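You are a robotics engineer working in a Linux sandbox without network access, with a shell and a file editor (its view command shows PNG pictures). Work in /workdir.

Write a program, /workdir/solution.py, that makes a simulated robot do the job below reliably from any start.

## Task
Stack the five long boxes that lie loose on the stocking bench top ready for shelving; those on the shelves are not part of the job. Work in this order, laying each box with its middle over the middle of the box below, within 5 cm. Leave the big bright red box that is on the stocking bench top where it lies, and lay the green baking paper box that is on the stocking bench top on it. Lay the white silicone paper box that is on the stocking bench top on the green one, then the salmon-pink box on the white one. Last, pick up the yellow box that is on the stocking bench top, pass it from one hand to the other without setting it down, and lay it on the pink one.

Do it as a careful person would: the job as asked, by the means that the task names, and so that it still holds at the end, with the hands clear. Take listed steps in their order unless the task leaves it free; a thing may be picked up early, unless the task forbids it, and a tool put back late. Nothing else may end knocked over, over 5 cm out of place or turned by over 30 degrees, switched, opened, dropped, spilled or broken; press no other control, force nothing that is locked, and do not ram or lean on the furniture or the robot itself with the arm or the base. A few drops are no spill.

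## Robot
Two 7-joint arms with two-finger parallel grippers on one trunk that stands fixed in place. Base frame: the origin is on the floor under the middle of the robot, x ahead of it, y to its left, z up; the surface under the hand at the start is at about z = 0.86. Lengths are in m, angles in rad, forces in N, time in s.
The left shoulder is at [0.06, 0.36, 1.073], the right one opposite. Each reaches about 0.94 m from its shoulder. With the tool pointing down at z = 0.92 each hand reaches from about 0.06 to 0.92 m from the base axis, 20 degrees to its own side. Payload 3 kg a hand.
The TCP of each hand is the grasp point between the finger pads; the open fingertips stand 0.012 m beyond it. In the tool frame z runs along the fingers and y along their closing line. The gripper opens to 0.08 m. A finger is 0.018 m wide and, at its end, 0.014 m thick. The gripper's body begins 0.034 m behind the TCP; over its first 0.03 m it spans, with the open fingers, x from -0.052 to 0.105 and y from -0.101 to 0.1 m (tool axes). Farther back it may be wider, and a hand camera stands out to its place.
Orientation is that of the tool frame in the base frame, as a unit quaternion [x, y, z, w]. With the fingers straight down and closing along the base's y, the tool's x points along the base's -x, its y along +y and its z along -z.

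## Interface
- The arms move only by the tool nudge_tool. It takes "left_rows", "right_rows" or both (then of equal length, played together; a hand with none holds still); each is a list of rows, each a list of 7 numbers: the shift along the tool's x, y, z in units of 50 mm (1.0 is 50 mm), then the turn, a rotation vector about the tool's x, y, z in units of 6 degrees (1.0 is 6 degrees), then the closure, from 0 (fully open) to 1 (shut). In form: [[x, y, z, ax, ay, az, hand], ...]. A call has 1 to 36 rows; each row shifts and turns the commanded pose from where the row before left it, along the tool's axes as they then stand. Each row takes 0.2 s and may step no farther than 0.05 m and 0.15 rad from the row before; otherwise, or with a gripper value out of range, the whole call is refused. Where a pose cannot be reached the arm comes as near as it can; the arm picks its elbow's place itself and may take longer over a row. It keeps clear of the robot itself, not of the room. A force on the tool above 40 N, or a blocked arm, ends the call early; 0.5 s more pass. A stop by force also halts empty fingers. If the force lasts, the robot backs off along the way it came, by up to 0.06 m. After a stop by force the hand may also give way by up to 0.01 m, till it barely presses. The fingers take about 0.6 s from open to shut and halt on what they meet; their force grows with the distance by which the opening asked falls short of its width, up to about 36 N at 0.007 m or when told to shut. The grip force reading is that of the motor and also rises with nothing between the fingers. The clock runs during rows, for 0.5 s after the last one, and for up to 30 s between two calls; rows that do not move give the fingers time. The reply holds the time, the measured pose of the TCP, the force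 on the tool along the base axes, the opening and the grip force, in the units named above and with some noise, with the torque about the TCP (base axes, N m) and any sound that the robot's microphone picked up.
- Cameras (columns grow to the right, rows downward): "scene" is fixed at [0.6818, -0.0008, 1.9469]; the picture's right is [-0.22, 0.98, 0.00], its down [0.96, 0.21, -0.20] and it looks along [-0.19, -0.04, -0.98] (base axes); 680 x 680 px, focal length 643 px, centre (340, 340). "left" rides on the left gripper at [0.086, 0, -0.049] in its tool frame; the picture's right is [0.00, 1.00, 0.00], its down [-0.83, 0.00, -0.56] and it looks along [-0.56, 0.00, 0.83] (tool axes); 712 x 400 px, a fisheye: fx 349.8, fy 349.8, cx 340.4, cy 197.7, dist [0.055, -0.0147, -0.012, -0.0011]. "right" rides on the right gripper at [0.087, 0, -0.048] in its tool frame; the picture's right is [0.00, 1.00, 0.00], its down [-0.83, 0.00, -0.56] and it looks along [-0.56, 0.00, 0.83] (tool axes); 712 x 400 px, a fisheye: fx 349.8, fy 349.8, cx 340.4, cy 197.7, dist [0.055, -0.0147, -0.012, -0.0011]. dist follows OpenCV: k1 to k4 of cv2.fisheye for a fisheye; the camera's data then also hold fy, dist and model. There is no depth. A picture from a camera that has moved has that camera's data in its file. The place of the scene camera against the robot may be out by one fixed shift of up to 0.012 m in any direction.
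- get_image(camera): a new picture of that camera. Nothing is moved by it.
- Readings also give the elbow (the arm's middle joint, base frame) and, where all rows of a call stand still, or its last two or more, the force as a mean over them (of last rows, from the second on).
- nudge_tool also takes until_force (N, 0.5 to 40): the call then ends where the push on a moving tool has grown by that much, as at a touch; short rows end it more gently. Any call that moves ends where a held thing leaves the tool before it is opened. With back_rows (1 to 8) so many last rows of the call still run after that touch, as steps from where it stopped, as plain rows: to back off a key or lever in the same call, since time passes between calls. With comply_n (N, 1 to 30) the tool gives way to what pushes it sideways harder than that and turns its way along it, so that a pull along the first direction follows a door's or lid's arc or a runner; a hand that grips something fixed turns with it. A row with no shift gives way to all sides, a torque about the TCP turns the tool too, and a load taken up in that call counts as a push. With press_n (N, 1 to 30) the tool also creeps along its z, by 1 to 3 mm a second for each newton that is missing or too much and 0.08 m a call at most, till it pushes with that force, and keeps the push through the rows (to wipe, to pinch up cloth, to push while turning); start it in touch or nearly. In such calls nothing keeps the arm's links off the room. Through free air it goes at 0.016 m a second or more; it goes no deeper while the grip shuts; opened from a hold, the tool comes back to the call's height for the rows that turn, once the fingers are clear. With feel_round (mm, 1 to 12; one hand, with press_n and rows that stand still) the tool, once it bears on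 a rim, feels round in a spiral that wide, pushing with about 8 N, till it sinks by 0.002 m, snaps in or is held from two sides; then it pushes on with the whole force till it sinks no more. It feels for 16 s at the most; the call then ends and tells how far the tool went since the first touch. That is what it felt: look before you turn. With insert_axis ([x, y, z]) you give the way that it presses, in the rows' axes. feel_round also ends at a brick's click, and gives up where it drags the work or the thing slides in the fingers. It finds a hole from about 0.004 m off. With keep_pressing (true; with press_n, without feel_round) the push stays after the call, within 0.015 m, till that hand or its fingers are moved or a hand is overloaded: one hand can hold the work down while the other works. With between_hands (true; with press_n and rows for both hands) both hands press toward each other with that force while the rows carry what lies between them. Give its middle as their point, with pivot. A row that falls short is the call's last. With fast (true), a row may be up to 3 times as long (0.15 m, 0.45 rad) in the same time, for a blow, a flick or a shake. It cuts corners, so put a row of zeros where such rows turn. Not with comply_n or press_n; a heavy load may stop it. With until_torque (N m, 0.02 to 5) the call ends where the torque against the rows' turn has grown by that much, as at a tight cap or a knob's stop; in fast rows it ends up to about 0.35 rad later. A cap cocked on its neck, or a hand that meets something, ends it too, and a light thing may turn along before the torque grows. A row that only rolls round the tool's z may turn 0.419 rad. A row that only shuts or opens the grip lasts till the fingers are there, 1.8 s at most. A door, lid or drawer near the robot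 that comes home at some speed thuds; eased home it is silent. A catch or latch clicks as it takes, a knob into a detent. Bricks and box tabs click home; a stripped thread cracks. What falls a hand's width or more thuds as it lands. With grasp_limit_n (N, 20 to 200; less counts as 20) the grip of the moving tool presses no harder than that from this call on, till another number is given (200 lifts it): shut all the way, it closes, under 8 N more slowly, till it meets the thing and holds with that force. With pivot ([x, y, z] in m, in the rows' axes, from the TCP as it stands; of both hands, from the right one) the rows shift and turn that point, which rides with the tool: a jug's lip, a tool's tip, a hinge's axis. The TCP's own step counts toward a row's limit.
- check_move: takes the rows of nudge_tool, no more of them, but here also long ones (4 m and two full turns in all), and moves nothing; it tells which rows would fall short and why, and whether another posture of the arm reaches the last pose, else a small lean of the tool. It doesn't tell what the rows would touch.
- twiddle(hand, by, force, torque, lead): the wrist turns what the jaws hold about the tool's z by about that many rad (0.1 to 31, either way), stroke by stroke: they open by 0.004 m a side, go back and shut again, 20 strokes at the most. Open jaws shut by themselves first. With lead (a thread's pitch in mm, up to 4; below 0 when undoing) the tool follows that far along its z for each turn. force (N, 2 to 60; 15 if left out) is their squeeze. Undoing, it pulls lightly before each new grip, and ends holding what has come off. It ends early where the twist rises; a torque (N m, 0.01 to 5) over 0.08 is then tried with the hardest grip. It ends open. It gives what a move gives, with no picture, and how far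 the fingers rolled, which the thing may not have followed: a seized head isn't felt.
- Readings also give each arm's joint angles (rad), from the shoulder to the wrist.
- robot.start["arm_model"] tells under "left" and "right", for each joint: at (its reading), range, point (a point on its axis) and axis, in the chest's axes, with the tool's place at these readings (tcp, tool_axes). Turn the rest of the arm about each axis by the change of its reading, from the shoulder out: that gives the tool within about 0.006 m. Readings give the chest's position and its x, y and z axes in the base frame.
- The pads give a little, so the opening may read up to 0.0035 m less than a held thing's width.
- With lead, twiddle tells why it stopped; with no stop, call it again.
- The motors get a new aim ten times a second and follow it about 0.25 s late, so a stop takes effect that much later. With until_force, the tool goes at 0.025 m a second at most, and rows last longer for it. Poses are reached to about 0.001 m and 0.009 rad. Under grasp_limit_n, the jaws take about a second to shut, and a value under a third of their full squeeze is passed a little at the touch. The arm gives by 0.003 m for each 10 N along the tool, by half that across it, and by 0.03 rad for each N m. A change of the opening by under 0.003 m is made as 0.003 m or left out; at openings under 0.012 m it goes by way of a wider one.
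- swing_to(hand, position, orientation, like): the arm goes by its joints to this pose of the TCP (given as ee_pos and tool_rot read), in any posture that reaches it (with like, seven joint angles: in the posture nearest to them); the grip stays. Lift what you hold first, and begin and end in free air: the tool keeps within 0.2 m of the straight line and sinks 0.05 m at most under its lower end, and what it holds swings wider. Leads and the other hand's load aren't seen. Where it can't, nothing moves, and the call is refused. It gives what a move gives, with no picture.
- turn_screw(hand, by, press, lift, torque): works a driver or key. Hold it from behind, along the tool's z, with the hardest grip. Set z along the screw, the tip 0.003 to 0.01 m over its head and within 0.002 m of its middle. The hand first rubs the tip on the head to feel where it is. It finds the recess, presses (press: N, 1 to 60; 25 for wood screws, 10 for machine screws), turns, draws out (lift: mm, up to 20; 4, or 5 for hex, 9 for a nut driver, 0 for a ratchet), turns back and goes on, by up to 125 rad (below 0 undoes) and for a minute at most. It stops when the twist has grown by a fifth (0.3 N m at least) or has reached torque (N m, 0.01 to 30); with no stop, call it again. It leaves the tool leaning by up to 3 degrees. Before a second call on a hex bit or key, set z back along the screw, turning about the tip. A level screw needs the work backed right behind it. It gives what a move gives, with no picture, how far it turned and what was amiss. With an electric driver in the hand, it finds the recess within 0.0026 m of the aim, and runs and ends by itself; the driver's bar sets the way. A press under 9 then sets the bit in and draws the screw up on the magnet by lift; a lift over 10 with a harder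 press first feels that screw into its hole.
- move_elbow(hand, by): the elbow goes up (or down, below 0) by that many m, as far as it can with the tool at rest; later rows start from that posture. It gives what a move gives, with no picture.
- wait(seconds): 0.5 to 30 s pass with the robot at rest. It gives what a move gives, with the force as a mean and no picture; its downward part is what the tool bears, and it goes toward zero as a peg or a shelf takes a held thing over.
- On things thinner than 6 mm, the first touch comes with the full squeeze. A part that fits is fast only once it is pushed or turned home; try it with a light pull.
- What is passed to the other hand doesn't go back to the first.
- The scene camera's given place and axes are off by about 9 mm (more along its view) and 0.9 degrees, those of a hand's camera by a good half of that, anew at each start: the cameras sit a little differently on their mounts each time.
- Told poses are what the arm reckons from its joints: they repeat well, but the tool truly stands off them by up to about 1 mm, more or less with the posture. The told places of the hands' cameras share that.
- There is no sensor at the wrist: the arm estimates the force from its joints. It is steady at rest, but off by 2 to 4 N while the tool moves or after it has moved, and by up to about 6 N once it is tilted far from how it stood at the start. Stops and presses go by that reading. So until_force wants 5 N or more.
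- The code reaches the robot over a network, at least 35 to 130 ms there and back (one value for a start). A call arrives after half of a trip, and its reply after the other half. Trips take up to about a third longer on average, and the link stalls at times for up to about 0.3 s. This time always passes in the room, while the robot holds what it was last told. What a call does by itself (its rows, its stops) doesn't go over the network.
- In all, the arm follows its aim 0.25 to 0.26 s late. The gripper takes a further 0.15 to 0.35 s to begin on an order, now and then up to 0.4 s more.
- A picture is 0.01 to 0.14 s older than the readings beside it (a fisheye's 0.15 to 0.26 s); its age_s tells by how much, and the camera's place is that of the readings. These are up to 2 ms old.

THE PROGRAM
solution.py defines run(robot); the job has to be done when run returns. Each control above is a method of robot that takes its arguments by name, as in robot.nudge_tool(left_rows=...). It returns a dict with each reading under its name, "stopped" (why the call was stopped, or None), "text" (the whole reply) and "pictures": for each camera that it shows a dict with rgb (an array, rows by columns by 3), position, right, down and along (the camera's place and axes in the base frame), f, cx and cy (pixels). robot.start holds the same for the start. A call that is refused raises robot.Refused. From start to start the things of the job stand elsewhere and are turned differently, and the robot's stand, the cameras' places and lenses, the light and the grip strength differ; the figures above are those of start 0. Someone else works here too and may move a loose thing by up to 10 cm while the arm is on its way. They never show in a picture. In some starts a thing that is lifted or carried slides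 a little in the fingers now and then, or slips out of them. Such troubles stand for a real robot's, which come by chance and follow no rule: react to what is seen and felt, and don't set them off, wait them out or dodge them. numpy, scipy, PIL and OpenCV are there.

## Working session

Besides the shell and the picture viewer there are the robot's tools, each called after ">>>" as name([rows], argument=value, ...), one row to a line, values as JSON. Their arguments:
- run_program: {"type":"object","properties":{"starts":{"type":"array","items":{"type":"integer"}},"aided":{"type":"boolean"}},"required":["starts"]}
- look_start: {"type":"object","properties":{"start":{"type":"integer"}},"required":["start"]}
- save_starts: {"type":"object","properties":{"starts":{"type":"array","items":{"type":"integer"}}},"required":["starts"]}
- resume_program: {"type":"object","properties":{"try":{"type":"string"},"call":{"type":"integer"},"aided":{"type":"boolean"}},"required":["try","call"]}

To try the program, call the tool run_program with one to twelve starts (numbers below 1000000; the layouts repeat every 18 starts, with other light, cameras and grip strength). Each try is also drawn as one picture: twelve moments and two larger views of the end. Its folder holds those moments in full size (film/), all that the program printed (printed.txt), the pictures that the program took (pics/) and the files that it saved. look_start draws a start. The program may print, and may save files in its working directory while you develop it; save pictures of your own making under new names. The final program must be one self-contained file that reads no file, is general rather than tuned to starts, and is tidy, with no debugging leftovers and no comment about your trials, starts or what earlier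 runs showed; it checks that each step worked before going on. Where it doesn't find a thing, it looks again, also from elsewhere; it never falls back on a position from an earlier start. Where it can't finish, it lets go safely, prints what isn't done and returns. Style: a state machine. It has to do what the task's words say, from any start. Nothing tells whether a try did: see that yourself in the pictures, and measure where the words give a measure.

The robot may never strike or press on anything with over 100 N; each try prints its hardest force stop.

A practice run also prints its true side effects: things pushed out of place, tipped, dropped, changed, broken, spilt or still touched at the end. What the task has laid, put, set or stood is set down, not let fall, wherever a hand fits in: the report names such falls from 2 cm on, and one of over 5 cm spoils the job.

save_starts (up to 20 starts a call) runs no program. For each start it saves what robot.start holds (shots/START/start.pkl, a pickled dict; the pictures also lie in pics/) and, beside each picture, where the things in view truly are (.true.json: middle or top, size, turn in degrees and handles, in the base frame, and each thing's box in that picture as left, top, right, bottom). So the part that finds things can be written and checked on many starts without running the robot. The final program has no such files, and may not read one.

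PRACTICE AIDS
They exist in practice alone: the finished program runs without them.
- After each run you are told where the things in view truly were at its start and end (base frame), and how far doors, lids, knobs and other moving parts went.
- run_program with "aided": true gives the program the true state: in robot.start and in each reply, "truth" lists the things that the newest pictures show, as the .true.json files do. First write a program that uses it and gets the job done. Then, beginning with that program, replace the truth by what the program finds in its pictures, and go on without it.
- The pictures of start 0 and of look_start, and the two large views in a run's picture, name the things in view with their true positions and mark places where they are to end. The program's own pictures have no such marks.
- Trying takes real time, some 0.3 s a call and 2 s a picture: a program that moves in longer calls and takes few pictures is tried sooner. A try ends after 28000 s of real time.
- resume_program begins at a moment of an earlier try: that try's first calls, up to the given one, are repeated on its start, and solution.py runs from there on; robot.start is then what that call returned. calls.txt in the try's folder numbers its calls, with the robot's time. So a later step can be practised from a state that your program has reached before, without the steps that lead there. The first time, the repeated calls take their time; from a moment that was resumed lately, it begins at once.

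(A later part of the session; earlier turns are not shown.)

```bash
cd /workdir; cat src/a_head.py src/b_vision.py
```

```text
"""Stack five long boxes on the stocking bench with a two-armed robot.

The boxes are found by fitting their known shapes to the pictures. A state machine moves one
box at a time, checks each step, and plans the next one from what it sees.
"""
from contextlib import suppress
from dataclasses import dataclass, replace
from enum import Enum, auto
from itertools import product

import cv2
import numpy as np
from scipy.spatial.transform import Rotation

BENCH_Z = 0.86
ORDER = ("red", "green", "white", "pink", "yellow")
SIZES = {  # length, and side of the square end
    "red": (0.370, 0.062),
    "green": (0.360, 0.058),
    "white": (0.345, 0.050),
    "pink": (0.320, 0.055),
    "yellow": (0.315, 0.050),
}
HANDS = {"right": -1, "left": 1}  # the sign of y on the hand's own side
UP = np.array([0.0, 0.0, 1.0])
DEG = np.pi / 180


# ---------------------------------------------------------------- geometry

def turn(vector):
    return Rotation.from_rotvec(vector).as_matrix()


def unit(vector):
    return vector / np.linalg.norm(vector)


def wrap(angle, period=2 * np.pi):
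    return (angle + period / 2) % period - period / 2


def ramp(value, zero, one):
    return np.clip((value - zero) / (one - zero), 0.0, 1.0)


def grid(*ranges):
    """All combinations of the given coordinates, one to a row."""
    return np.stack(np.meshgrid(*ranges, indexing="ij"), -1).reshape(-1, len(ranges))


@dataclass(frozen=True, eq=False)
class Frame:
    """A place and three axes. `a @ b` puts b, given in a's axes, where a is given."""
    centre: np.ndarray
    axes: np.ndarray

    @property
    def yaw(self):
        return np.arctan2(self.axes[1, 0], self.axes[0, 0])

    def world(self, points):
        return self.centre + points @ self.axes.T

    def local(self, points):
        return (points - self.centre) @ self.axes

    def __matmul__(self, other):
        return replace(other, centre=self.world(other.centre), axes=self.axes @ other.axes)

    def inverse(self):
        return Frame(-self.centre @ self.axes, self.axes.T)

    def moved(self, shift):
        return replace(self, centre=self.centre + shift)

    def shifted(self, step):
        """Moved by a shift and a rotation vector, both in its own axes."""
        return replace(self, centre=self.world(np.asarray(step[:3])), axes=self.axes @ turn(step[3:]))

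    def near(self, other, distance, angle):
        return (np.linalg.norm(self.centre - other.centre) < distance
                and Rotation.from_matrix(self.axes.T @ other.axes).magnitude() < angle)


@dataclass(frozen=True, eq=False)
class Box(Frame):
    """A box's middle and its axes: along it, across it and up."""
    name: str

    @classmethod
    def flat(cls, name, xy, yaw, foot=BENCH_Z):
        return cls(np.array([xy[0], xy[1], foot + SIZES[name][1] / 2]), turn(yaw * UP), name)

    @property
    def half(self):
        length, side = SIZES[self.name]
        return np.array([length, side, side]) / 2

    @property
    def slope(self):
        return np.arccos(min(1.0, self.axes[2, 2]))

    @property
    def top(self):
        return self.centre[2] + self.half[2]

    @property
    def foot(self):
        return self.centre[2] - self.half[2]

    def reversed(self):
        return self.shifted([0, 0, 0, 0, 0, np.pi])

    def corners(self):
        return self.world(grid([-1, 1], [-1, 1], [-1, 1]) * self.half)

    def underside(self):
        return self.world(grid(np.linspace(-1, 1, 13), [-1, 0, 1], [-1]) * self.half)

    def beside(self, points):
        """How far the points lie outside the box's outline, seen from above."""
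        flat = (points[..., :2] - self.centre[:2]) @ turn(self.yaw * UP)[:2, :2]
        over = np.abs(flat) - self.half[:2]
        return np.linalg.norm(np.maximum(over, 0), axis=-1) + np.minimum(over.max(-1), 0)

    def above(self, points):
        """How far the points lie over the top face."""
        along = np.clip(self.local(points)[..., 0], -self.half[0], self.half[0])
        return points[..., 2] - self.top - along * self.axes[2, 0]

    def hides(self, eye, points, margin):
        """Which of the points the box, grown by the margin, hides from the eye."""
        start = self.local(eye)
        rays = self.local(points) - start + 1e-9
        low, high = (-self.half - margin - start) / rays, (self.half + margin - start) / rays
        enter, leave = np.minimum(low, high).max(-1), np.maximum(low, high).min(-1)
        return (enter < leave) & (enter < 1) & (leave > 0)

    def carrying(self, name):
        """Where that box belongs on this one."""
        return Box.flat(name, self.centre, self.yaw, self.top)

    def bears(self, other):
        """Whether the other box rests on this one, in any way."""
        return other.centre[2] > self.centre[2] + 0.012 and self.beside(other.underside()).min() < -0.005

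    def bears_squarely(self, other):
        along, across, _ = self.local(other.centre)
        return (abs(other.foot - self.top) < 0.012 and other.slope < 4 * DEG and abs(along) < 0.03
                and abs(across) < 0.014 and abs(wrap(other.yaw - self.yaw, np.pi)) < 10 * DEG)


class Setback(Exception):
    """A step did not work out."""


# ---------------------------------------------------------------- seeing

# How far a box may be from its guess: along, across, up, roll, pitch, yaw. Zero holds it fixed.
LYING = np.array([0.02, 0.02, 0.0, 0.0, 0.0, 5 * DEG])
LEVEL = np.array([0.02, 0.02, 0.015, 0.0, 0.0, 5 * DEG])
ANYHOW = np.array([0.02, 0.02, 0.02, 0.0, 5 * DEG, 5 * DEG])
HELD = np.array([0.02, 0.005, 0.01, 0.0, 5 * DEG, 1.5 * DEG])
# How far a camera may be from its told place and axes.
SCENE_MOUNT = np.array([0.012, 0.012, 0.018, 0.9 * DEG, 0.9 * DEG, 0.9 * DEG])
HAND_MOUNT = np.array([0.004, 0.004, 0.006, 0.5 * DEG, 0.5 * DEG, 0.5 * DEG])
# The mix of red, green and blue in which a box's outline stands out.
EDGE_MIX = {"red": (1, -1, 0), "green": (-0.5, 1, -0.5), "white": (-0.3, 0, 1.3),
            "pink": (1, -1, 0), "yellow": (0.3, 0.7, -1)}


def sample(image, pixels):
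    """The image's values at pixel coordinates, which come in an array of any shape."""
    flat = pixels.reshape(-1, 2).astype(np.float32) - 0.5
    padded = np.zeros((-(-max(len(flat), 1) // 1000) * 1000, 2), np.float32)
    padded[:len(flat)] = flat
    values = cv2.remap(image, padded.reshape(-1, 1000, 2), None, cv2.INTER_LINEAR,
                       borderMode=cv2.BORDER_REPLICATE)
    values = values.reshape(-1, *image.shape[2:])[:len(flat)]
    return values.reshape(pixels.shape[:-1] + image.shape[2:])


class Camera:
    """What is learnt about a camera: its error of place and axes, and the bench's colour in it."""

    def __init__(self, name):
        self.slack = SCENE_MOUNT if name == "scene" else HAND_MOUNT
        self.error = np.zeros(6)
        self.bench = None


class View:
    """One picture, with the balls that stand for the robot's parts as they were at the time."""

    def __init__(self, camera, picture, balls):
        self.camera, self.lens, self.balls = camera, picture, balls
        self.told = Frame(np.asarray(picture["position"]),
                          np.column_stack([picture["right"], picture["down"], picture["along"]]))
        rgb = np.asarray(picture["rgb"], np.float32)
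        self.size = np.array(rgb.shape[1::-1])
        smooth = cv2.GaussianBlur(rgb, (0, 0), 1.2)
        self._learn_bench(smooth)
        self.rgb = cv2.GaussianBlur(rgb, (0, 0), 0.7) / camera.bench
        self.tone = np.log((smooth + 8) / (camera.bench + 8))

    def _learn_bench(self, image):
        """Take the commonest pale colour in the bench's plane as the bench's own."""
        points = grid(np.arange(0.45, 0.87, 0.012), np.arange(-0.55, 0.5, 0.012), [BENCH_Z])
        colours = sample(image, self.project(points[self.shows(points)]))
        pale = colours[(colours.min(1) > 0.65 * colours.max(1)) & (colours.max(1) > 90)]
        if len(pale) > 150 and len(pale) > 0.35 * len(colours):
            self.camera.bench = np.median(pale, 0)
        elif self.camera.bench is None:
            self.camera.bench = np.percentile(image.reshape(-1, 3), 70, axis=0)

    def frame(self):
        true = self.told.shifted(self.camera.error)
        return true.centre, true.axes

    def project(self, points):
        eye, axes = self.frame()
        rays = (points - eye) @ axes
        lens = self.lens
        if lens.get("model") == "fisheye":
            radius = np.hypot(rays[..., 0], rays[..., 1]) + 1e-12
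            angle = np.minimum(np.arctan2(radius, rays[..., 2]), 1.3)
            scale = angle * np.polyval([*lens["dist"][::-1], 1], angle ** 2) / radius
        else:
            scale = 1 / np.maximum(rays[..., 2], 1e-6)
        focal = [lens["f"], lens.get("fy", lens["f"])]
        return rays[..., :2] * scale[..., None] * focal + [lens["cx"], lens["cy"]]

    def shows(self, points, boxes=()):
        """Which of the points are in the picture, hidden neither by the robot nor by the boxes."""
        eye, axes = self.frame()
        pixels = self.project(points)
        far = np.linalg.norm(points - eye, axis=-1)
        rays = (points - eye) / far[..., None]
        seen = ((pixels > 3) & (pixels < self.size - 3)).all(-1) & (rays @ axes[:, 2] > 0.5)
        for *centre, radius in self.balls:
            depth = rays @ (centre - eye)
            off = np.sum((centre - eye) ** 2) - depth ** 2
            seen &= ~((off < radius ** 2) & (depth > 0) & (depth - radius < far))
        for box in boxes:
            seen &= ~box.hides(eye, points, 0.004)
        return seen

    def likeness(self, name, points):
        """How much the picture at the points looks like that box, or like the bench: 0 to 1."""
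        red, green, blue = np.moveaxis(sample(self.tone, self.project(points)), -1, 0)
        warm, lemon = red - green, green - blue
        hue, strength = np.arctan2(lemon, warm) / DEG, np.hypot(warm, lemon)
        if name == "red":
            return ramp(warm, 0.04, 0.14) * ramp(hue, 26, 16) * ramp(red, -0.45, -0.25)
        if name == "pink":
            return (ramp(warm, 0.03, 0.09) * ramp(warm, 0.85, 0.6) * ramp(red, -0.25, -0.05)
                    * ramp(warm / (strength + 1e-6), 0.15, 0.3))
        if name == "green":
            return ramp(-warm, 0.04, 0.12) * ramp(lemon, 0.0, 0.06)
        if name == "yellow":
            return ramp(lemon, 0.03, 0.12) * ramp(np.abs(hue - 80), 24, 17) * ramp(red, -0.45, -0.25)
        if name == "white":
            return ramp(blue, 0.0, 0.18) * ramp(blue - red, 0.01, 0.06) * ramp(strength, 0.25, 0.17)
        if name == "card":
            return ramp(strength, 0.18, 0.28) * ramp(np.abs(hue - 62), 16, 10) * ramp(red, -0.05, -0.15)
        if name == "glare":
            return ramp(green, 0.1, 0.2) * ramp(strength, 0.25, 0.17)
        return ramp(strength, 0.13, 0.08) * ramp(green, -0.5, -0.35) * ramp(blue - red, 0.07, 0.04)

    def colour_share(self, box, others=()):
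        """The share of the box's top face that shows its colour; None if too little can be judged."""
        face = box.world(grid(np.linspace(-0.95, 0.95, 30), np.linspace(-0.7, 0.7, 5), [1]) * box.half)
        seen = face[self.shows(face, others)]
        like = self.likeness(box.name, seen)
        judged = np.sum(like + (1 - like) * (1 - self.likeness("glare", seen)))
        return like.sum() / judged if judged > 0.2 * len(face) else None


def search(view, guess, radius, swing, others=(), count=1):
    """The best matches for a box at the guess's height, within a radius and a turn of the guess.

    Each comes with a score: the share of its top face that shows its colour, less what speaks
    against it. Glare, white print and the shade of a higher box speak neither for nor against.
    """
    cell = 0.004 if radius < 0.3 else 0.005
    pad = int(0.24 / cell)
    steps = np.arange(-int(radius / cell) - pad, int(radius / cell) + pad + 1) * cell
    points = grid(guess.centre[0] + steps, guess.centre[1] + steps, [guess.top])
    seen = view.shows(points, others)
    like, unlike = np.zeros((2, len(points)), np.float32)
    like[seen] = view.likeness(guess.name, points[seen])
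    unlike[seen] = (1 - like[seen]) * (1 - view.likeness("glare", points[seen]))
    for other in others:
        if other.top > guess.top + 0.02:
            unlike[other.beside(points) < 0.04] = 0
    like, unlike = like.reshape(len(steps), -1), unlike.reshape(len(steps), -1)
    eye = view.frame()[0]

    def patch(corners):
        mask = np.zeros((2 * pad + 1, 2 * pad + 1), np.uint8)
        pixels = ((corners[:, :2] - guess.centre[:2]) / cell + pad)[:, ::-1]
        cv2.fillConvexPoly(mask, cv2.convexHull(np.int32(pixels * 16)), 1, shift=4)
        return mask

    def grown(mask, cells):
        return cv2.dilate(mask, np.ones((2 * cells + 1, 2 * cells + 1), np.uint8)).astype(np.float32)

    yaws = guess.yaw + np.linspace(-swing, swing, 2 * round(swing / (3 * DEG)) + 1)
    scores = []
    for yaw in yaws:
        corners = Box.flat(guess.name, guess.centre, yaw, guess.foot).corners()
        outline = patch(eye + (corners - eye) * ((eye[2] - guess.top) / (eye[2] - corners[:, 2:])))
        face, ring = grown(patch(corners), 0), grown(outline, 5) - grown(outline, 1)
        scores.append((cv2.matchTemplate(like, face - 2.0 * ring, cv2.TM_CCORR)
                       - cv2.matchTemplate(unlike, 0.6 * face, cv2.TM_CCORR)) / face.sum())
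    scores = np.reshape(scores, (len(yaws), -1))
    best_yaws, scores = yaws[scores.argmax(0)], scores.max(0)
    places = guess.centre[:2] + grid(steps[pad:-pad], steps[pad:-pad])
    scores -= 0.03 * np.linalg.norm(places - guess.centre[:2], axis=1) / radius
    matches = []
    for _ in range(count):
        best = scores.argmax()
        matches.append((Box.flat(guess.name, places[best], best_yaws[best], guess.foot), float(scores[best])))
        scores[matches[-1][0].beside(places) < 0.02] = -np.inf
    return matches


@dataclass
class Outline:
    """Points of a box's edges (in its own axes) and where one view shows them."""
    view: View
    name: str
    points: np.ndarray
    pixels: np.ndarray
    normals: np.ndarray  # outward, scaled so that a misfit of 1 is as large as the noise
    sought: np.ndarray  # all the points that were looked for

    def misfit(self, box):
        return np.sum((self.view.project(box.world(self.points)) - self.pixels) * self.normals, -1)


def edge_points(view, box, others):
    """Points on the box's visible outline: their pixels, outward normals, pixels per metre and noise.

    The white box's sides are as grey as the bench, so the rim of its top face stands in. A face
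    that is seen at a grazing angle may not show its colour, so the outline lies anywhere on it.
    """
    half = box.half
    eye = box.local(view.frame()[0])
    rows = []
    for (along, first, second), a, b in product(((0, 1, 2), (1, 0, 2), (2, 0, 1)), (-1, 1), (-1, 1)):
        heights = a * eye[first] - half[first], b * eye[second] - half[second]
        on_top = second == 2 and b == 1 and heights[1] > 0
        if not (on_top if box.name == "white" else (heights[0] > 0) != (heights[1] > 0)):
            continue
        across, sign, height = (first, a, heights[1]) if heights[1] > 0 else (second, b, heights[0])
        edge = np.zeros((int(half[along] / 0.0035), 3))
        edge[:, along] = np.linspace(-1, 1, len(edge)) * (half[along] - 0.007)
        edge[:, first], edge[:, second] = a * half[first], b * half[second]
        slant = height / np.linalg.norm(edge - eye, axis=1)
        grazing = (slant < 0.15) & (across == 2)
        edge[grazing, across] = 0.0
        rows += [[*point, *np.eye(3)[along], *(sign * np.eye(3)[across]), blur]
                 for point, blur in zip(edge, grazing * slant * half[across])]
    rows = np.reshape(rows, (-1, 10))
    points, tangents, outwards, blurs = np.hsplit(rows[view.shows(box.world(rows[:, :3]), others)], (3, 6, 9))
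    pixels = view.project(box.world(points))
    tangent = view.project(box.world(points + 1e-4 * tangents)) - pixels
    normals = tangent[:, ::-1] * [1, -1] / np.linalg.norm(tangent, axis=1, keepdims=True)
    outward = view.project(box.world(points + 1e-4 * outwards)) - pixels
    normals *= np.sign(np.sum(normals * outward, 1))[:, None]
    scale = view.lens["f"] / np.linalg.norm(points - eye, axis=1)
    return points, pixels, normals, scale, 0.6 + (0.0003 + 0.6 * blurs[:, 0]) * scale


def trace(view, box, reach, others=()):
    """Look for the box's outline in the view, up to `reach` metres from where it should be."""
    points, pixels, normals, scale, noise = edge_points(view, box, others)
    step = np.clip(reach * scale / 12, 0.25, 4.0)
    offsets = np.arange(-13, 14) * step[:, None]
    spread = np.maximum(step, 1.0)[:, None, None]
    image = view.rgb @ np.float32(EDGE_MIX[box.name])
    centres = pixels[:, None] + offsets[..., None] * normals[:, None]
    drop = np.zeros(offsets.shape)
    for sideways, depth in product((-1.5, 0, 1.5), (0.7, 1.7)):
        line = centres + sideways * (normals[:, ::-1] * [1, -1])[:, None]
        across = depth * spread * normals[:, None]
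        drop += (sample(image, line - across) - sample(image, line + across)) / 6
    rows, peak = np.arange(len(points)), drop[:, 1:-1].argmax(1) + 1
    before, at, after = drop[rows, peak - 1], drop[rows, peak], drop[rows, peak + 1]
    shift = offsets[rows, peak] + step * (after - before) / np.maximum(4 * at - 2 * before - 2 * after, 1e-6)
    found = (at > 0.05) & (at >= before) & (at >= after)
    pixels = pixels + shift[:, None] * normals
    normals = normals / noise[:, None]
    return Outline(view, box.name, points[found], pixels[found], normals[found], points)


def adjust(guesses, outlines, slack, cameras=(), start=None, tolerance=1.0):
    """The boxes that fit the outlines best; the given cameras' errors are fitted with them."""
    names = list(guesses)
    sigma = np.concatenate([slack] * len(names) + [camera.slack for camera in cameras])

    def unpack(x):
        parts = (x * sigma).reshape(-1, 6)
        for camera, error in zip(cameras, parts[len(names):]):
            camera.error = error
        return {name: guesses[name].shifted(part) for name, part in zip(names, parts)}

    def misfits(x):
        boxes = unpack(x)
        return np.concatenate([outline.misfit(boxes[outline.name]) for outline in outlines])

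    x = np.zeros(len(sigma)) if start is None else start
    for widening in (16, 8, 4, 2, 1, 1) if start is None else (2, 1, 1):
        misfit = misfits(x)
        slopes = np.zeros((len(misfit), len(x)))
        for i in np.flatnonzero(sigma):
            slopes[:, i] = (misfits(x + 1e-3 * np.eye(len(x))[i]) - misfit) / 1e-3
        weights = 0.3 / (1 + (misfit / (tolerance * widening)) ** 2) / tolerance ** 2
        x = x - np.linalg.solve(slopes.T * weights @ slopes + np.eye(len(x)), slopes.T * weights @ misfit + x)
    return unpack(x), x


@dataclass
class Fit:
    """A box fitted to pictures, and how well they bear it out."""
    box: Box
    outlines: list
    sides: int      # points of the long edges that were found where the box puts them
    ends: int       # the same for the edges of its ends
    support: float  # the share of such points among those looked for, the ends weighing more


def fit(guess, views, slack, others=(), reaches=(0.010, 0.005, 0.003)):
    """Fit a box to its outline in the views, starting from a guess."""
    box, x = guess, np.zeros(6)
    for reach in reaches:
        outlines = [trace(view, box, reach, others) for view in views]
        boxes, x = adjust({guess.name: guess}, outlines, slack, start=x, tolerance=reach / 0.003)
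        box = boxes[guess.name]

    def tally(points):
        on_end = np.abs(points[:, 0]) > box.half[0] - 1e-6
        return np.array([np.sum(~on_end), np.sum(on_end)])

    found, sought = np.zeros((2, 2), int)
    for outline in outlines:
        found += tally(outline.points[np.abs(outline.misfit(box)) < 2.2])
        sought += tally(outline.sought)
    return Fit(box, outlines, *found, found @ [1, 4] / max(1, sought @ [1, 4]))


def find(view, guess, radius, swing, slack, others=()):
    """Search a view for a box and fit it. Returns the fit and its merit, or None and 0."""
    best, best_merit = None, 0.0
    for match, score in search(view, guess, radius, swing, others, 3 if radius > 0.3 else 1):
        if score > 0.15:
            found = fit(match, [view], slack, others)
            for along in (-0.016, 0.016) if found.support < 0.9 else ():
                slid = fit(match.shifted([along, 0, 0, 0, 0, 0]), [view], slack, others)
                if slid.support > found.support + 0.05 and slid.ends > found.ends:
                    found = slid
            merit = score * found.support ** 2
            if found.support > 0.5 and found.sides > 30 and merit > best_merit:
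                best, best_merit = found, merit
    return best, best_merit


def fit_held(guess, tcp, view):
    """How a held box has sunk and tipped in the fingers, from the picture of that hand's camera."""
    hinge = Frame(tcp, guess.axes)
    moves = grid([-0.0025, 0, 0.0025], np.arange(-0.006, 0.037, 0.003), np.arange(-14, 15, 2) * DEG)
    boxes = [hinge.shifted([0, aside, -sink, 0, tip, 0]) @ hinge.inverse() @ guess for aside, sink, tip in moves]
    rim = grid(np.linspace(-0.95, 0.95, 90), [-1, 1], [1]) * guess.half
    inside, outside = (np.array([box.world(rim + np.sign(rim) * [0, margin, 0]) for box in boxes])
                       for margin in (-0.0015, 0.0015))
    image, seen = view.rgb @ np.float32(EDGE_MIX[guess.name]), view.shows(outside)
    drop = sample(image, view.project(inside)) - sample(image, view.project(outside))
    borne_out = np.sum(np.clip(drop / 0.08, -0.4, 1) * seen, 1) / (seen.sum(1) + 6)
    doubt = 0.1 * ramp(np.abs(moves[:, 1]), 0, 0.008) + 0.12 * ramp(np.abs(moves[:, 2]), 0, 4 * DEG)
    return fit(boxes[np.argmax(borne_out - doubt)], [view], HELD, reaches=(0.002, 0.0015))


CARTON_TOP = BENCH_Z + 0.175  # the tips of an open carton's flaps
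CARTON_OVERHANG = 0.05        # how far those stand out over its walls


class Bench:
    """A map of the bench top: where it is bare, and where other things than the boxes stand."""
    CELL = 0.005
    XS, YS = np.arange(0.15, 1.2, CELL), np.arange(-0.95, 0.9, CELL)

    def __init__(self, view, boxes):
        self.eye = view.frame()[0]
        points = grid(self.XS, self.YS, [BENCH_Z])
        seen = self._image(view.shows(points))
        plain = view.likeness("bench", points) > 0.5
        bright = (view.likeness("glare", points) > 0.5) | (view.likeness("white", points) > 0.5)
        boxed = self._image(np.any([box.hides(self.eye, points, 0.018) for box in boxes], axis=0))
        bare = self._opened(self._image(plain) & seen)
        top = self._extent(bare | boxed, seen)
        free = top & (1 - self._opened(1 - (bare | boxed)))
        in_view = seen & top & (1 - boxed)
        clutter, paper = (self._opened(self._image(mask) & in_view) for mask in (~plain & ~bright, bright))
        self.to_edge, self.to_taken = self._distances(top), self._distances(free)
        self.to_clutter, self.to_paper = self._distances(1 - clutter), self._distances(1 - paper)
        rim, foot = (self._cardboard(view, boxes, height, top) for height in (CARTON_TOP, BENCH_Z))
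        self.carton = self._bounds(view, rim & (self._distances(1 - foot) < CARTON_OVERHANG))

    def _image(self, mask):
        return np.uint8(mask).reshape(len(self.XS), -1)

    @staticmethod
    def _opened(mask):
        return cv2.morphologyEx(mask, cv2.MORPH_OPEN, np.ones((3, 3), np.uint8))

    def _distances(self, mask):
        """How far each cell of the mask is from the nearest one outside it."""
        return np.minimum(cv2.distanceTransform(np.uint8(mask), cv2.DIST_L2, 5) * self.CELL, 1.0)

    def _extent(self, bench, seen):
        """All that lies beyond the bench's near edge and its right end."""
        votes = np.where(seen, 2.0 * bench - 1, -0.2)[self.XS < 0.8][:, self.YS < 0.3]
        totals = votes[::-1, ::-1].cumsum(0).cumsum(1)[::-1, ::-1]
        near, right = np.unravel_index(totals.argmax(), totals.shape)
        top = np.zeros_like(seen)
        top[max(near, 1):, max(right, 1):] = 1
        return top

    def _cardboard(self, view, boxes, height, top):
        """The carton's outline as it shows in the plane at that height: the large patches of brown card.

        What is small, or narrow and juts out in front, is another thing of the same colour.
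        """
        def patches(mask, gap):
            closed = cv2.morphologyEx(mask, cv2.MORPH_CLOSE, np.ones((gap, gap), np.uint8))
            return sorted(cv2.findContours(closed, cv2.RETR_EXTERNAL, cv2.CHAIN_APPROX_SIMPLE)[0], key=cv2.contourArea)

        def filled(contours):
            return cv2.drawContours(np.zeros_like(top), contours, -1, 1, cv2.FILLED)

        points = grid(self.XS, self.YS, [height])
        brown = (view.likeness("card", points) > 0.5) & view.shows(points)
        for box in boxes:
            brown &= ~box.hides(self.eye, self._on_bench(points), 0.008)
        found = patches(self._opened(self._image(brown) & top), 3)
        flaps = [patch for patch in found[:-1] if cv2.contourArea(patch) * self.CELL ** 2 > 0.004] + found[-1:]
        carton = filled(patches(filled(flaps), 9)[-1:])
        widths = carton.sum(1) * self.CELL
        tip, front = np.argmax(widths > 0), np.argmax(widths[2:] - widths[:-2] > 0.08) + 2
        if (front - tip) * self.CELL < 0.05:
            carton[:front] = 0
        return filled([cv2.convexHull(cv2.findNonZero(carton))] if found else [])

    def _bounds(self, view, carton):
        """The carton's near side and its two ends. An end that is out of view is taken to be far off."""
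        rows, columns = np.nonzero(carton)
        if not len(rows):
            return self.XS[-1], 0.0, 0.0
        near, ends = self.XS[rows.min()], self.YS[[columns.min(), columns.max()]]
        past_ends = np.array([[near + 0.015, y, CARTON_TOP] for y in ends + [-0.025, 0.025]])
        return near, *(ends + ~view.shows(past_ends) * [-0.15, 0.35])

    def _on_bench(self, points):
        """Where the camera's rays through the points meet the bench."""
        return self.eye + (points - self.eye) * ((self.eye[2] - BENCH_Z) / (self.eye[2] - points[..., 2:]))

    def _read(self, distances, points):
        return sample(distances, (points[..., 1::-1] - [self.YS[0], self.XS[0]]) / self.CELL + 0.5)

    def inland(self, points):
        """How far the points are from the edge of the bench."""
        return self._read(self.to_edge, points)

    def room(self, points):
        """How far the bench is bare around the points, the five boxes apart."""
        return self._read(self.to_taken, points)

    def may_lie_on_paper(self, box):
        """Whether a sheet comes so near the box that it may run on under it."""
        return self._read(self.to_paper, box.underside()).min() < 0.05

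    def cluttered(self, points):
        """Which of the points may lie in one of the other things on the bench."""
        return self._read(self.to_clutter, self._on_bench(points)) < 0.008

    def off_carton(self, points):
        """The least distance by which the points pass beside or over the open carton."""
        near, right, left = self.carton
        x, y, z = points.T
        return np.max([near - x, right - y, y - left, z - CARTON_TOP], axis=0).min()
```

```bash
cd /workdir; cat src/c_body.py
```

```text
# ---------------------------------------------------------------- the robot's body

FULL_OPENING = 0.08
GRIP_LIMIT = 20    # N; the cartons give way under a harder grip
ARM_LENGTH = 0.719   # from the shoulder to the wrist
WRIST_OFFSET = 0.088  # from the wrist to the tool's z axis
HAND_LENGTH = 0.207  # from there to the TCP
DOWN = np.diag([1.0, -1.0, -1.0])


def other_hand(hand):
    return "left" if hand == "right" else "right"


def shoulder(hand):
    return np.array([0.06, HANDS[hand] * 0.36, 1.073])


def upright_tool(position, yaw):
    return Frame(np.array(position, float), turn(yaw * UP) @ DOWN)


def parking(hand):
    """Out of the scene camera's way, with the hand's camera looking across the bench."""
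    return upright_tool([0.37, HANDS[hand] * 0.58, 1.2], HANDS[hand] * 90 * DEG)


def reach_left(hand, tool):
    """How much farther the arm could stretch."""
    x, y, z = tool.local(shoulder(hand))
    return ARM_LENGTH - np.hypot(np.hypot(x, y) - WRIST_OFFSET, z + HAND_LENGTH)


def within_reach(hand, tool, spare=0.008):
    """The pose, drawn level towards the shoulder as far as need be."""
    for _ in range(3):
        inward = unit((shoulder(hand) - tool.centre) * [1, 1, 0])
        tool = tool.moved(inward * max(0.0, spare - reach_left(hand, tool)))
    return tool


def wrist_twist(hand, tool):
    """The tool's yaw at which the last joint is in the middle of its range, and the turn from it."""
    x, y, _ = tool.centre - shoulder(hand)
    middle = np.arctan2(y, x) + HANDS[hand] * 135 * DEG
    return middle, wrap(tool.yaw - middle)


def hand_points(hand, tool, opening):
    """Points on the undersides of the fingers, the gripper, its camera, the wrist and the forearm."""
    fingers = [[x, side * (opening / 2 + thickness), z] for x, side, (thickness, z) in
               product((-0.01, 0.01), (-1, 1), ((0, 0.012), (0.014, 0.012), (0.02, -0.012), (0.027, -0.03)))]
    body = grid([-0.03, 0.03], np.linspace(-0.102, 0.102, 9), [-0.034])
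    fittings = [[x, y, z] for (x, z), y in product(((-0.052, -0.047), (0.07, -0.04), (0.105, -0.04)), (-0.016, 0.016))]
    wrist = tool.world(WRIST_OFFSET * unit(tool.local(shoulder(hand)) * [1, 1, 0]) - [0, 0, HAND_LENGTH])
    back = unit((shoulder(hand) - wrist) * [1, 1, 0])
    rise = np.clip(0.06 + 2.5 * reach_left(hand, tool), 0.06, 0.45)
    along, aside = np.hsplit(grid(np.arange(-0.05, 0.27, 0.05), [-0.08, -0.04, 0, 0.04, 0.08, 0.12]), 2)
    arm = wrist + along * back + aside * HANDS[hand] * np.cross(UP, back) + (rise * np.maximum(along, 0) - 0.075) * UP
    return np.vstack([tool.world(np.vstack([fingers, body, fittings])), arm])


def clearance(points, boxes):
    """The least distance by which the points pass beside or over the boxes."""
    return min((np.maximum(box.beside(points), box.above(points)).min() for box in boxes), default=1.0)


def joint_frames(model, readings, hand):
    """A point on each joint's axis, and the axis, in the base frame."""
    axes, origin = np.array(readings["chest axes"]).T, np.array(readings["chest position"])
    frames = []
    for angle, rest, point, axis in zip(readings[f"{hand}_joint angles"], model["at"], model["point"], model["axis"]):
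        frames.append((origin + axes @ point, axes @ axis))
        axes = axes @ turn((angle - rest) * np.array(axis))
        origin = frames[-1][0] - axes @ point
    return frames


def pose_numbers(hand, tool):
    """Place, yaw and lean. The yaw is unwrapped so that no straight blend passes the joint's stop."""
    yaw = sum(wrist_twist(hand, tool))
    lean = Rotation.from_matrix(upright_tool(tool.centre, yaw).axes.T @ tool.axes).as_rotvec()
    return np.r_[tool.centre, yaw, lean]


def numbers_pose(numbers):
    return upright_tool(numbers[:3], numbers[3]).shifted([0, 0, 0, *numbers[4:]])


def still_rows(*closures):
    return [[0.0] * 6 + [closure] for closure in closures]


class Arms:
    """The robot's controls, by poses instead of rows."""

    def __init__(self, robot):
        self.robot = robot
        self.readings = robot.start
        self.models = robot.start["arm_model"]
        self.cameras = {name: Camera(name) for name in ("scene", *HANDS)}
        self.aims = {hand: self.tool(hand) for hand in HANDS}
        self.closure = dict.fromkeys(HANDS, 0.0)

    def tool(self, hand):
        return Frame(np.array(self.readings[f"{hand}_ee_pos"]),
                     Rotation.from_quat(self.readings[f"{hand}_tool_rot"]).as_matrix())

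    def opening(self, hand):
        return self.readings[f"{hand}_gripper_width"]

    def holds(self, hand, name):
        return (self.readings[f"{hand}_grasp_force"] > 6
                and abs(self.opening(hand) - SIZES[name][1] + 0.001) < 0.007)

    def look(self, camera):
        return self.view(camera, self.robot.get_image(camera=camera))

    def view(self, camera, reply):
        return View(self.cameras[camera], reply["pictures"][camera], self._balls(camera))

    def _balls(self, camera):
        """Balls (x, y, z, radius) that cover the parts of the robot that the camera may see."""
        balls = []

        def limb(start, end, radius):
            count = int(np.linalg.norm(end - start) / (0.6 * radius)) + 2
            balls.extend([*centre, radius] for centre in np.linspace(start, end, count))

        for hand, side in HANDS.items():
            tool, finger = self.tool(hand), self.opening(hand) / 2 + 0.008
            parts = [([0, y * finger, 0.003], [0, y * (finger + 0.01), -0.035], 0.016) for y in (-1, 1)]
            if hand != camera:
                parts += [([0, -0.08, -0.065], [0, 0.08, -0.065], 0.045),
                          ([-0.035, 0, -0.05], [0.095, 0, -0.055], 0.028),
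                          ([0, 0, -0.11], [0, 0, -0.26], 0.062),
                          ([0, 0, -0.13], [0, side * 0.06, -0.13], 0.05)]
                frames = joint_frames(self.models[hand], self.readings, hand)
                elbow, (wrist, hinge) = frames[3][0], frames[5]
                bulge = -side * 0.075 * hinge
                limb(shoulder(hand), elbow, 0.10)
                limb(elbow, (elbow + wrist) / 2, 0.09)
                limb((elbow + wrist + bulge) / 2, wrist + bulge, 0.075)
                limb(wrist + bulge, wrist, 0.07)
                limb(wrist, tool.world(np.array([0, 0, -HAND_LENGTH])), 0.07)
            for start, end, radius in parts:
                limb(*tool.world(np.array([start, end])), radius)
        return np.array(balls)

    def _nudge(self, rows_by_hand, **options):
        rows = {f"{hand}_rows": rows for hand, rows in rows_by_hand.items()}
        try:
            self.readings = self.robot.nudge_tool(**rows, grasp_limit_n=GRIP_LIMIT, **options)
        except self.robot.Refused as refusal:
            raise Setback(f"a move was refused: {refusal}") from refusal
        return self.readings["stopped"]

    def set_opening(self, hand, opening):
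        self.closure[hand] = 1 - opening / FULL_OPENING
        for _ in range(3):
            self._nudge({hand: still_rows(self.closure[hand], self.closure[hand])})
            if abs(self.opening(hand) - opening) < 0.004 or (not opening and self.readings[f"{hand}_grasp_force"] > 10):
                break

    def swap_grips(self, giver, taker):
        """Shut one hand, and open the other as soon as that is done: a carton is crushed by both grips."""
        self.closure.update({giver: 0.0, taker: 1.0})
        self._nudge({giver: still_rows(1.0, 0.0), taker: still_rows(1.0, 1.0)})

    def follow(self, hand, poses, step=0.045, **options):
        """Move through the poses, starting and ending gently. Returns why it stopped, or None."""
        pose = self.aims[hand]
        numbers = np.array([pose_numbers(hand, each) for each in (pose, *poses)])
        legs = np.diff(numbers, axis=0)
        turning = np.abs(legs[:, 3]) + np.linalg.norm(legs[:, 4:], axis=1)
        spans = np.maximum(np.linalg.norm(legs[:, :3], axis=1) / step, turning / (3 * step)) + 1e-6
        marks = np.r_[0, np.cumsum(spans)]
        count = int(marks[-1]) + 3
        paces = np.minimum(np.minimum(np.arange(1, count + 1), np.arange(count, 0, -1)), 3)
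        rows = []
        for mark in np.cumsum(paces) / paces.sum() * marks[-1]:
            after = numbers_pose(np.array([np.interp(mark, marks, column) for column in numbers.T]))
            change = pose.inverse() @ after
            rotation = Rotation.from_matrix(change.axes).as_rotvec()
            rows.append([*map(float, np.r_[change.centre / 0.05, rotation / (6 * DEG)]), self.closure[hand]])
            pose = after
        rows += still_rows(self.closure[hand])
        for first in range(0, len(rows), 36):
            stopped = self._nudge({hand: rows[first:first + 36]}, **options)
            if stopped:
                break
        on_aim = not stopped and self.tool(hand).near(pose, 0.004, 2 * DEG)
        self.aims[hand] = pose if on_aim else self.tool(hand)
        return stopped

    def move(self, hand, poses, step=0.045):
        """Move through the poses in free air."""
        stopped = self.follow(hand, poses, step)
        if not stopped and not self.tool(hand).near(poses[-1], 0.005, 2 * DEG):
            stopped = self.follow(hand, poses[-1:], step)
        if stopped or not self.tool(hand).near(poses[-1], 0.012, 4 * DEG):
            raise Setback(f"the {hand} hand did not get there: {stopped or 'it fell short'}")

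    def ease_to(self, hand, pose):
        """Move slowly to the pose, stopping at a touch. Returns whether the hand got there."""
        for step in (0.005, 0.002):
            if not self.follow(hand, [pose], step, until_force=9):
                break
        return self.tool(hand).near(pose, 0.005, 3 * DEG)

    def touch_down(self, hand, pose, leeway=0.02):
        """Sink till the hand or its load bears on something. Returns whether that was near the pose."""
        for _ in range(3):
            touched = self.follow(hand, [pose.moved(-0.022 * UP)], 0.003, until_force=6)
            height = self.tool(hand).centre[2] - pose.centre[2]
            if not touched or height < 0.005:
                break
        return bool(touched) and height < leeway
```

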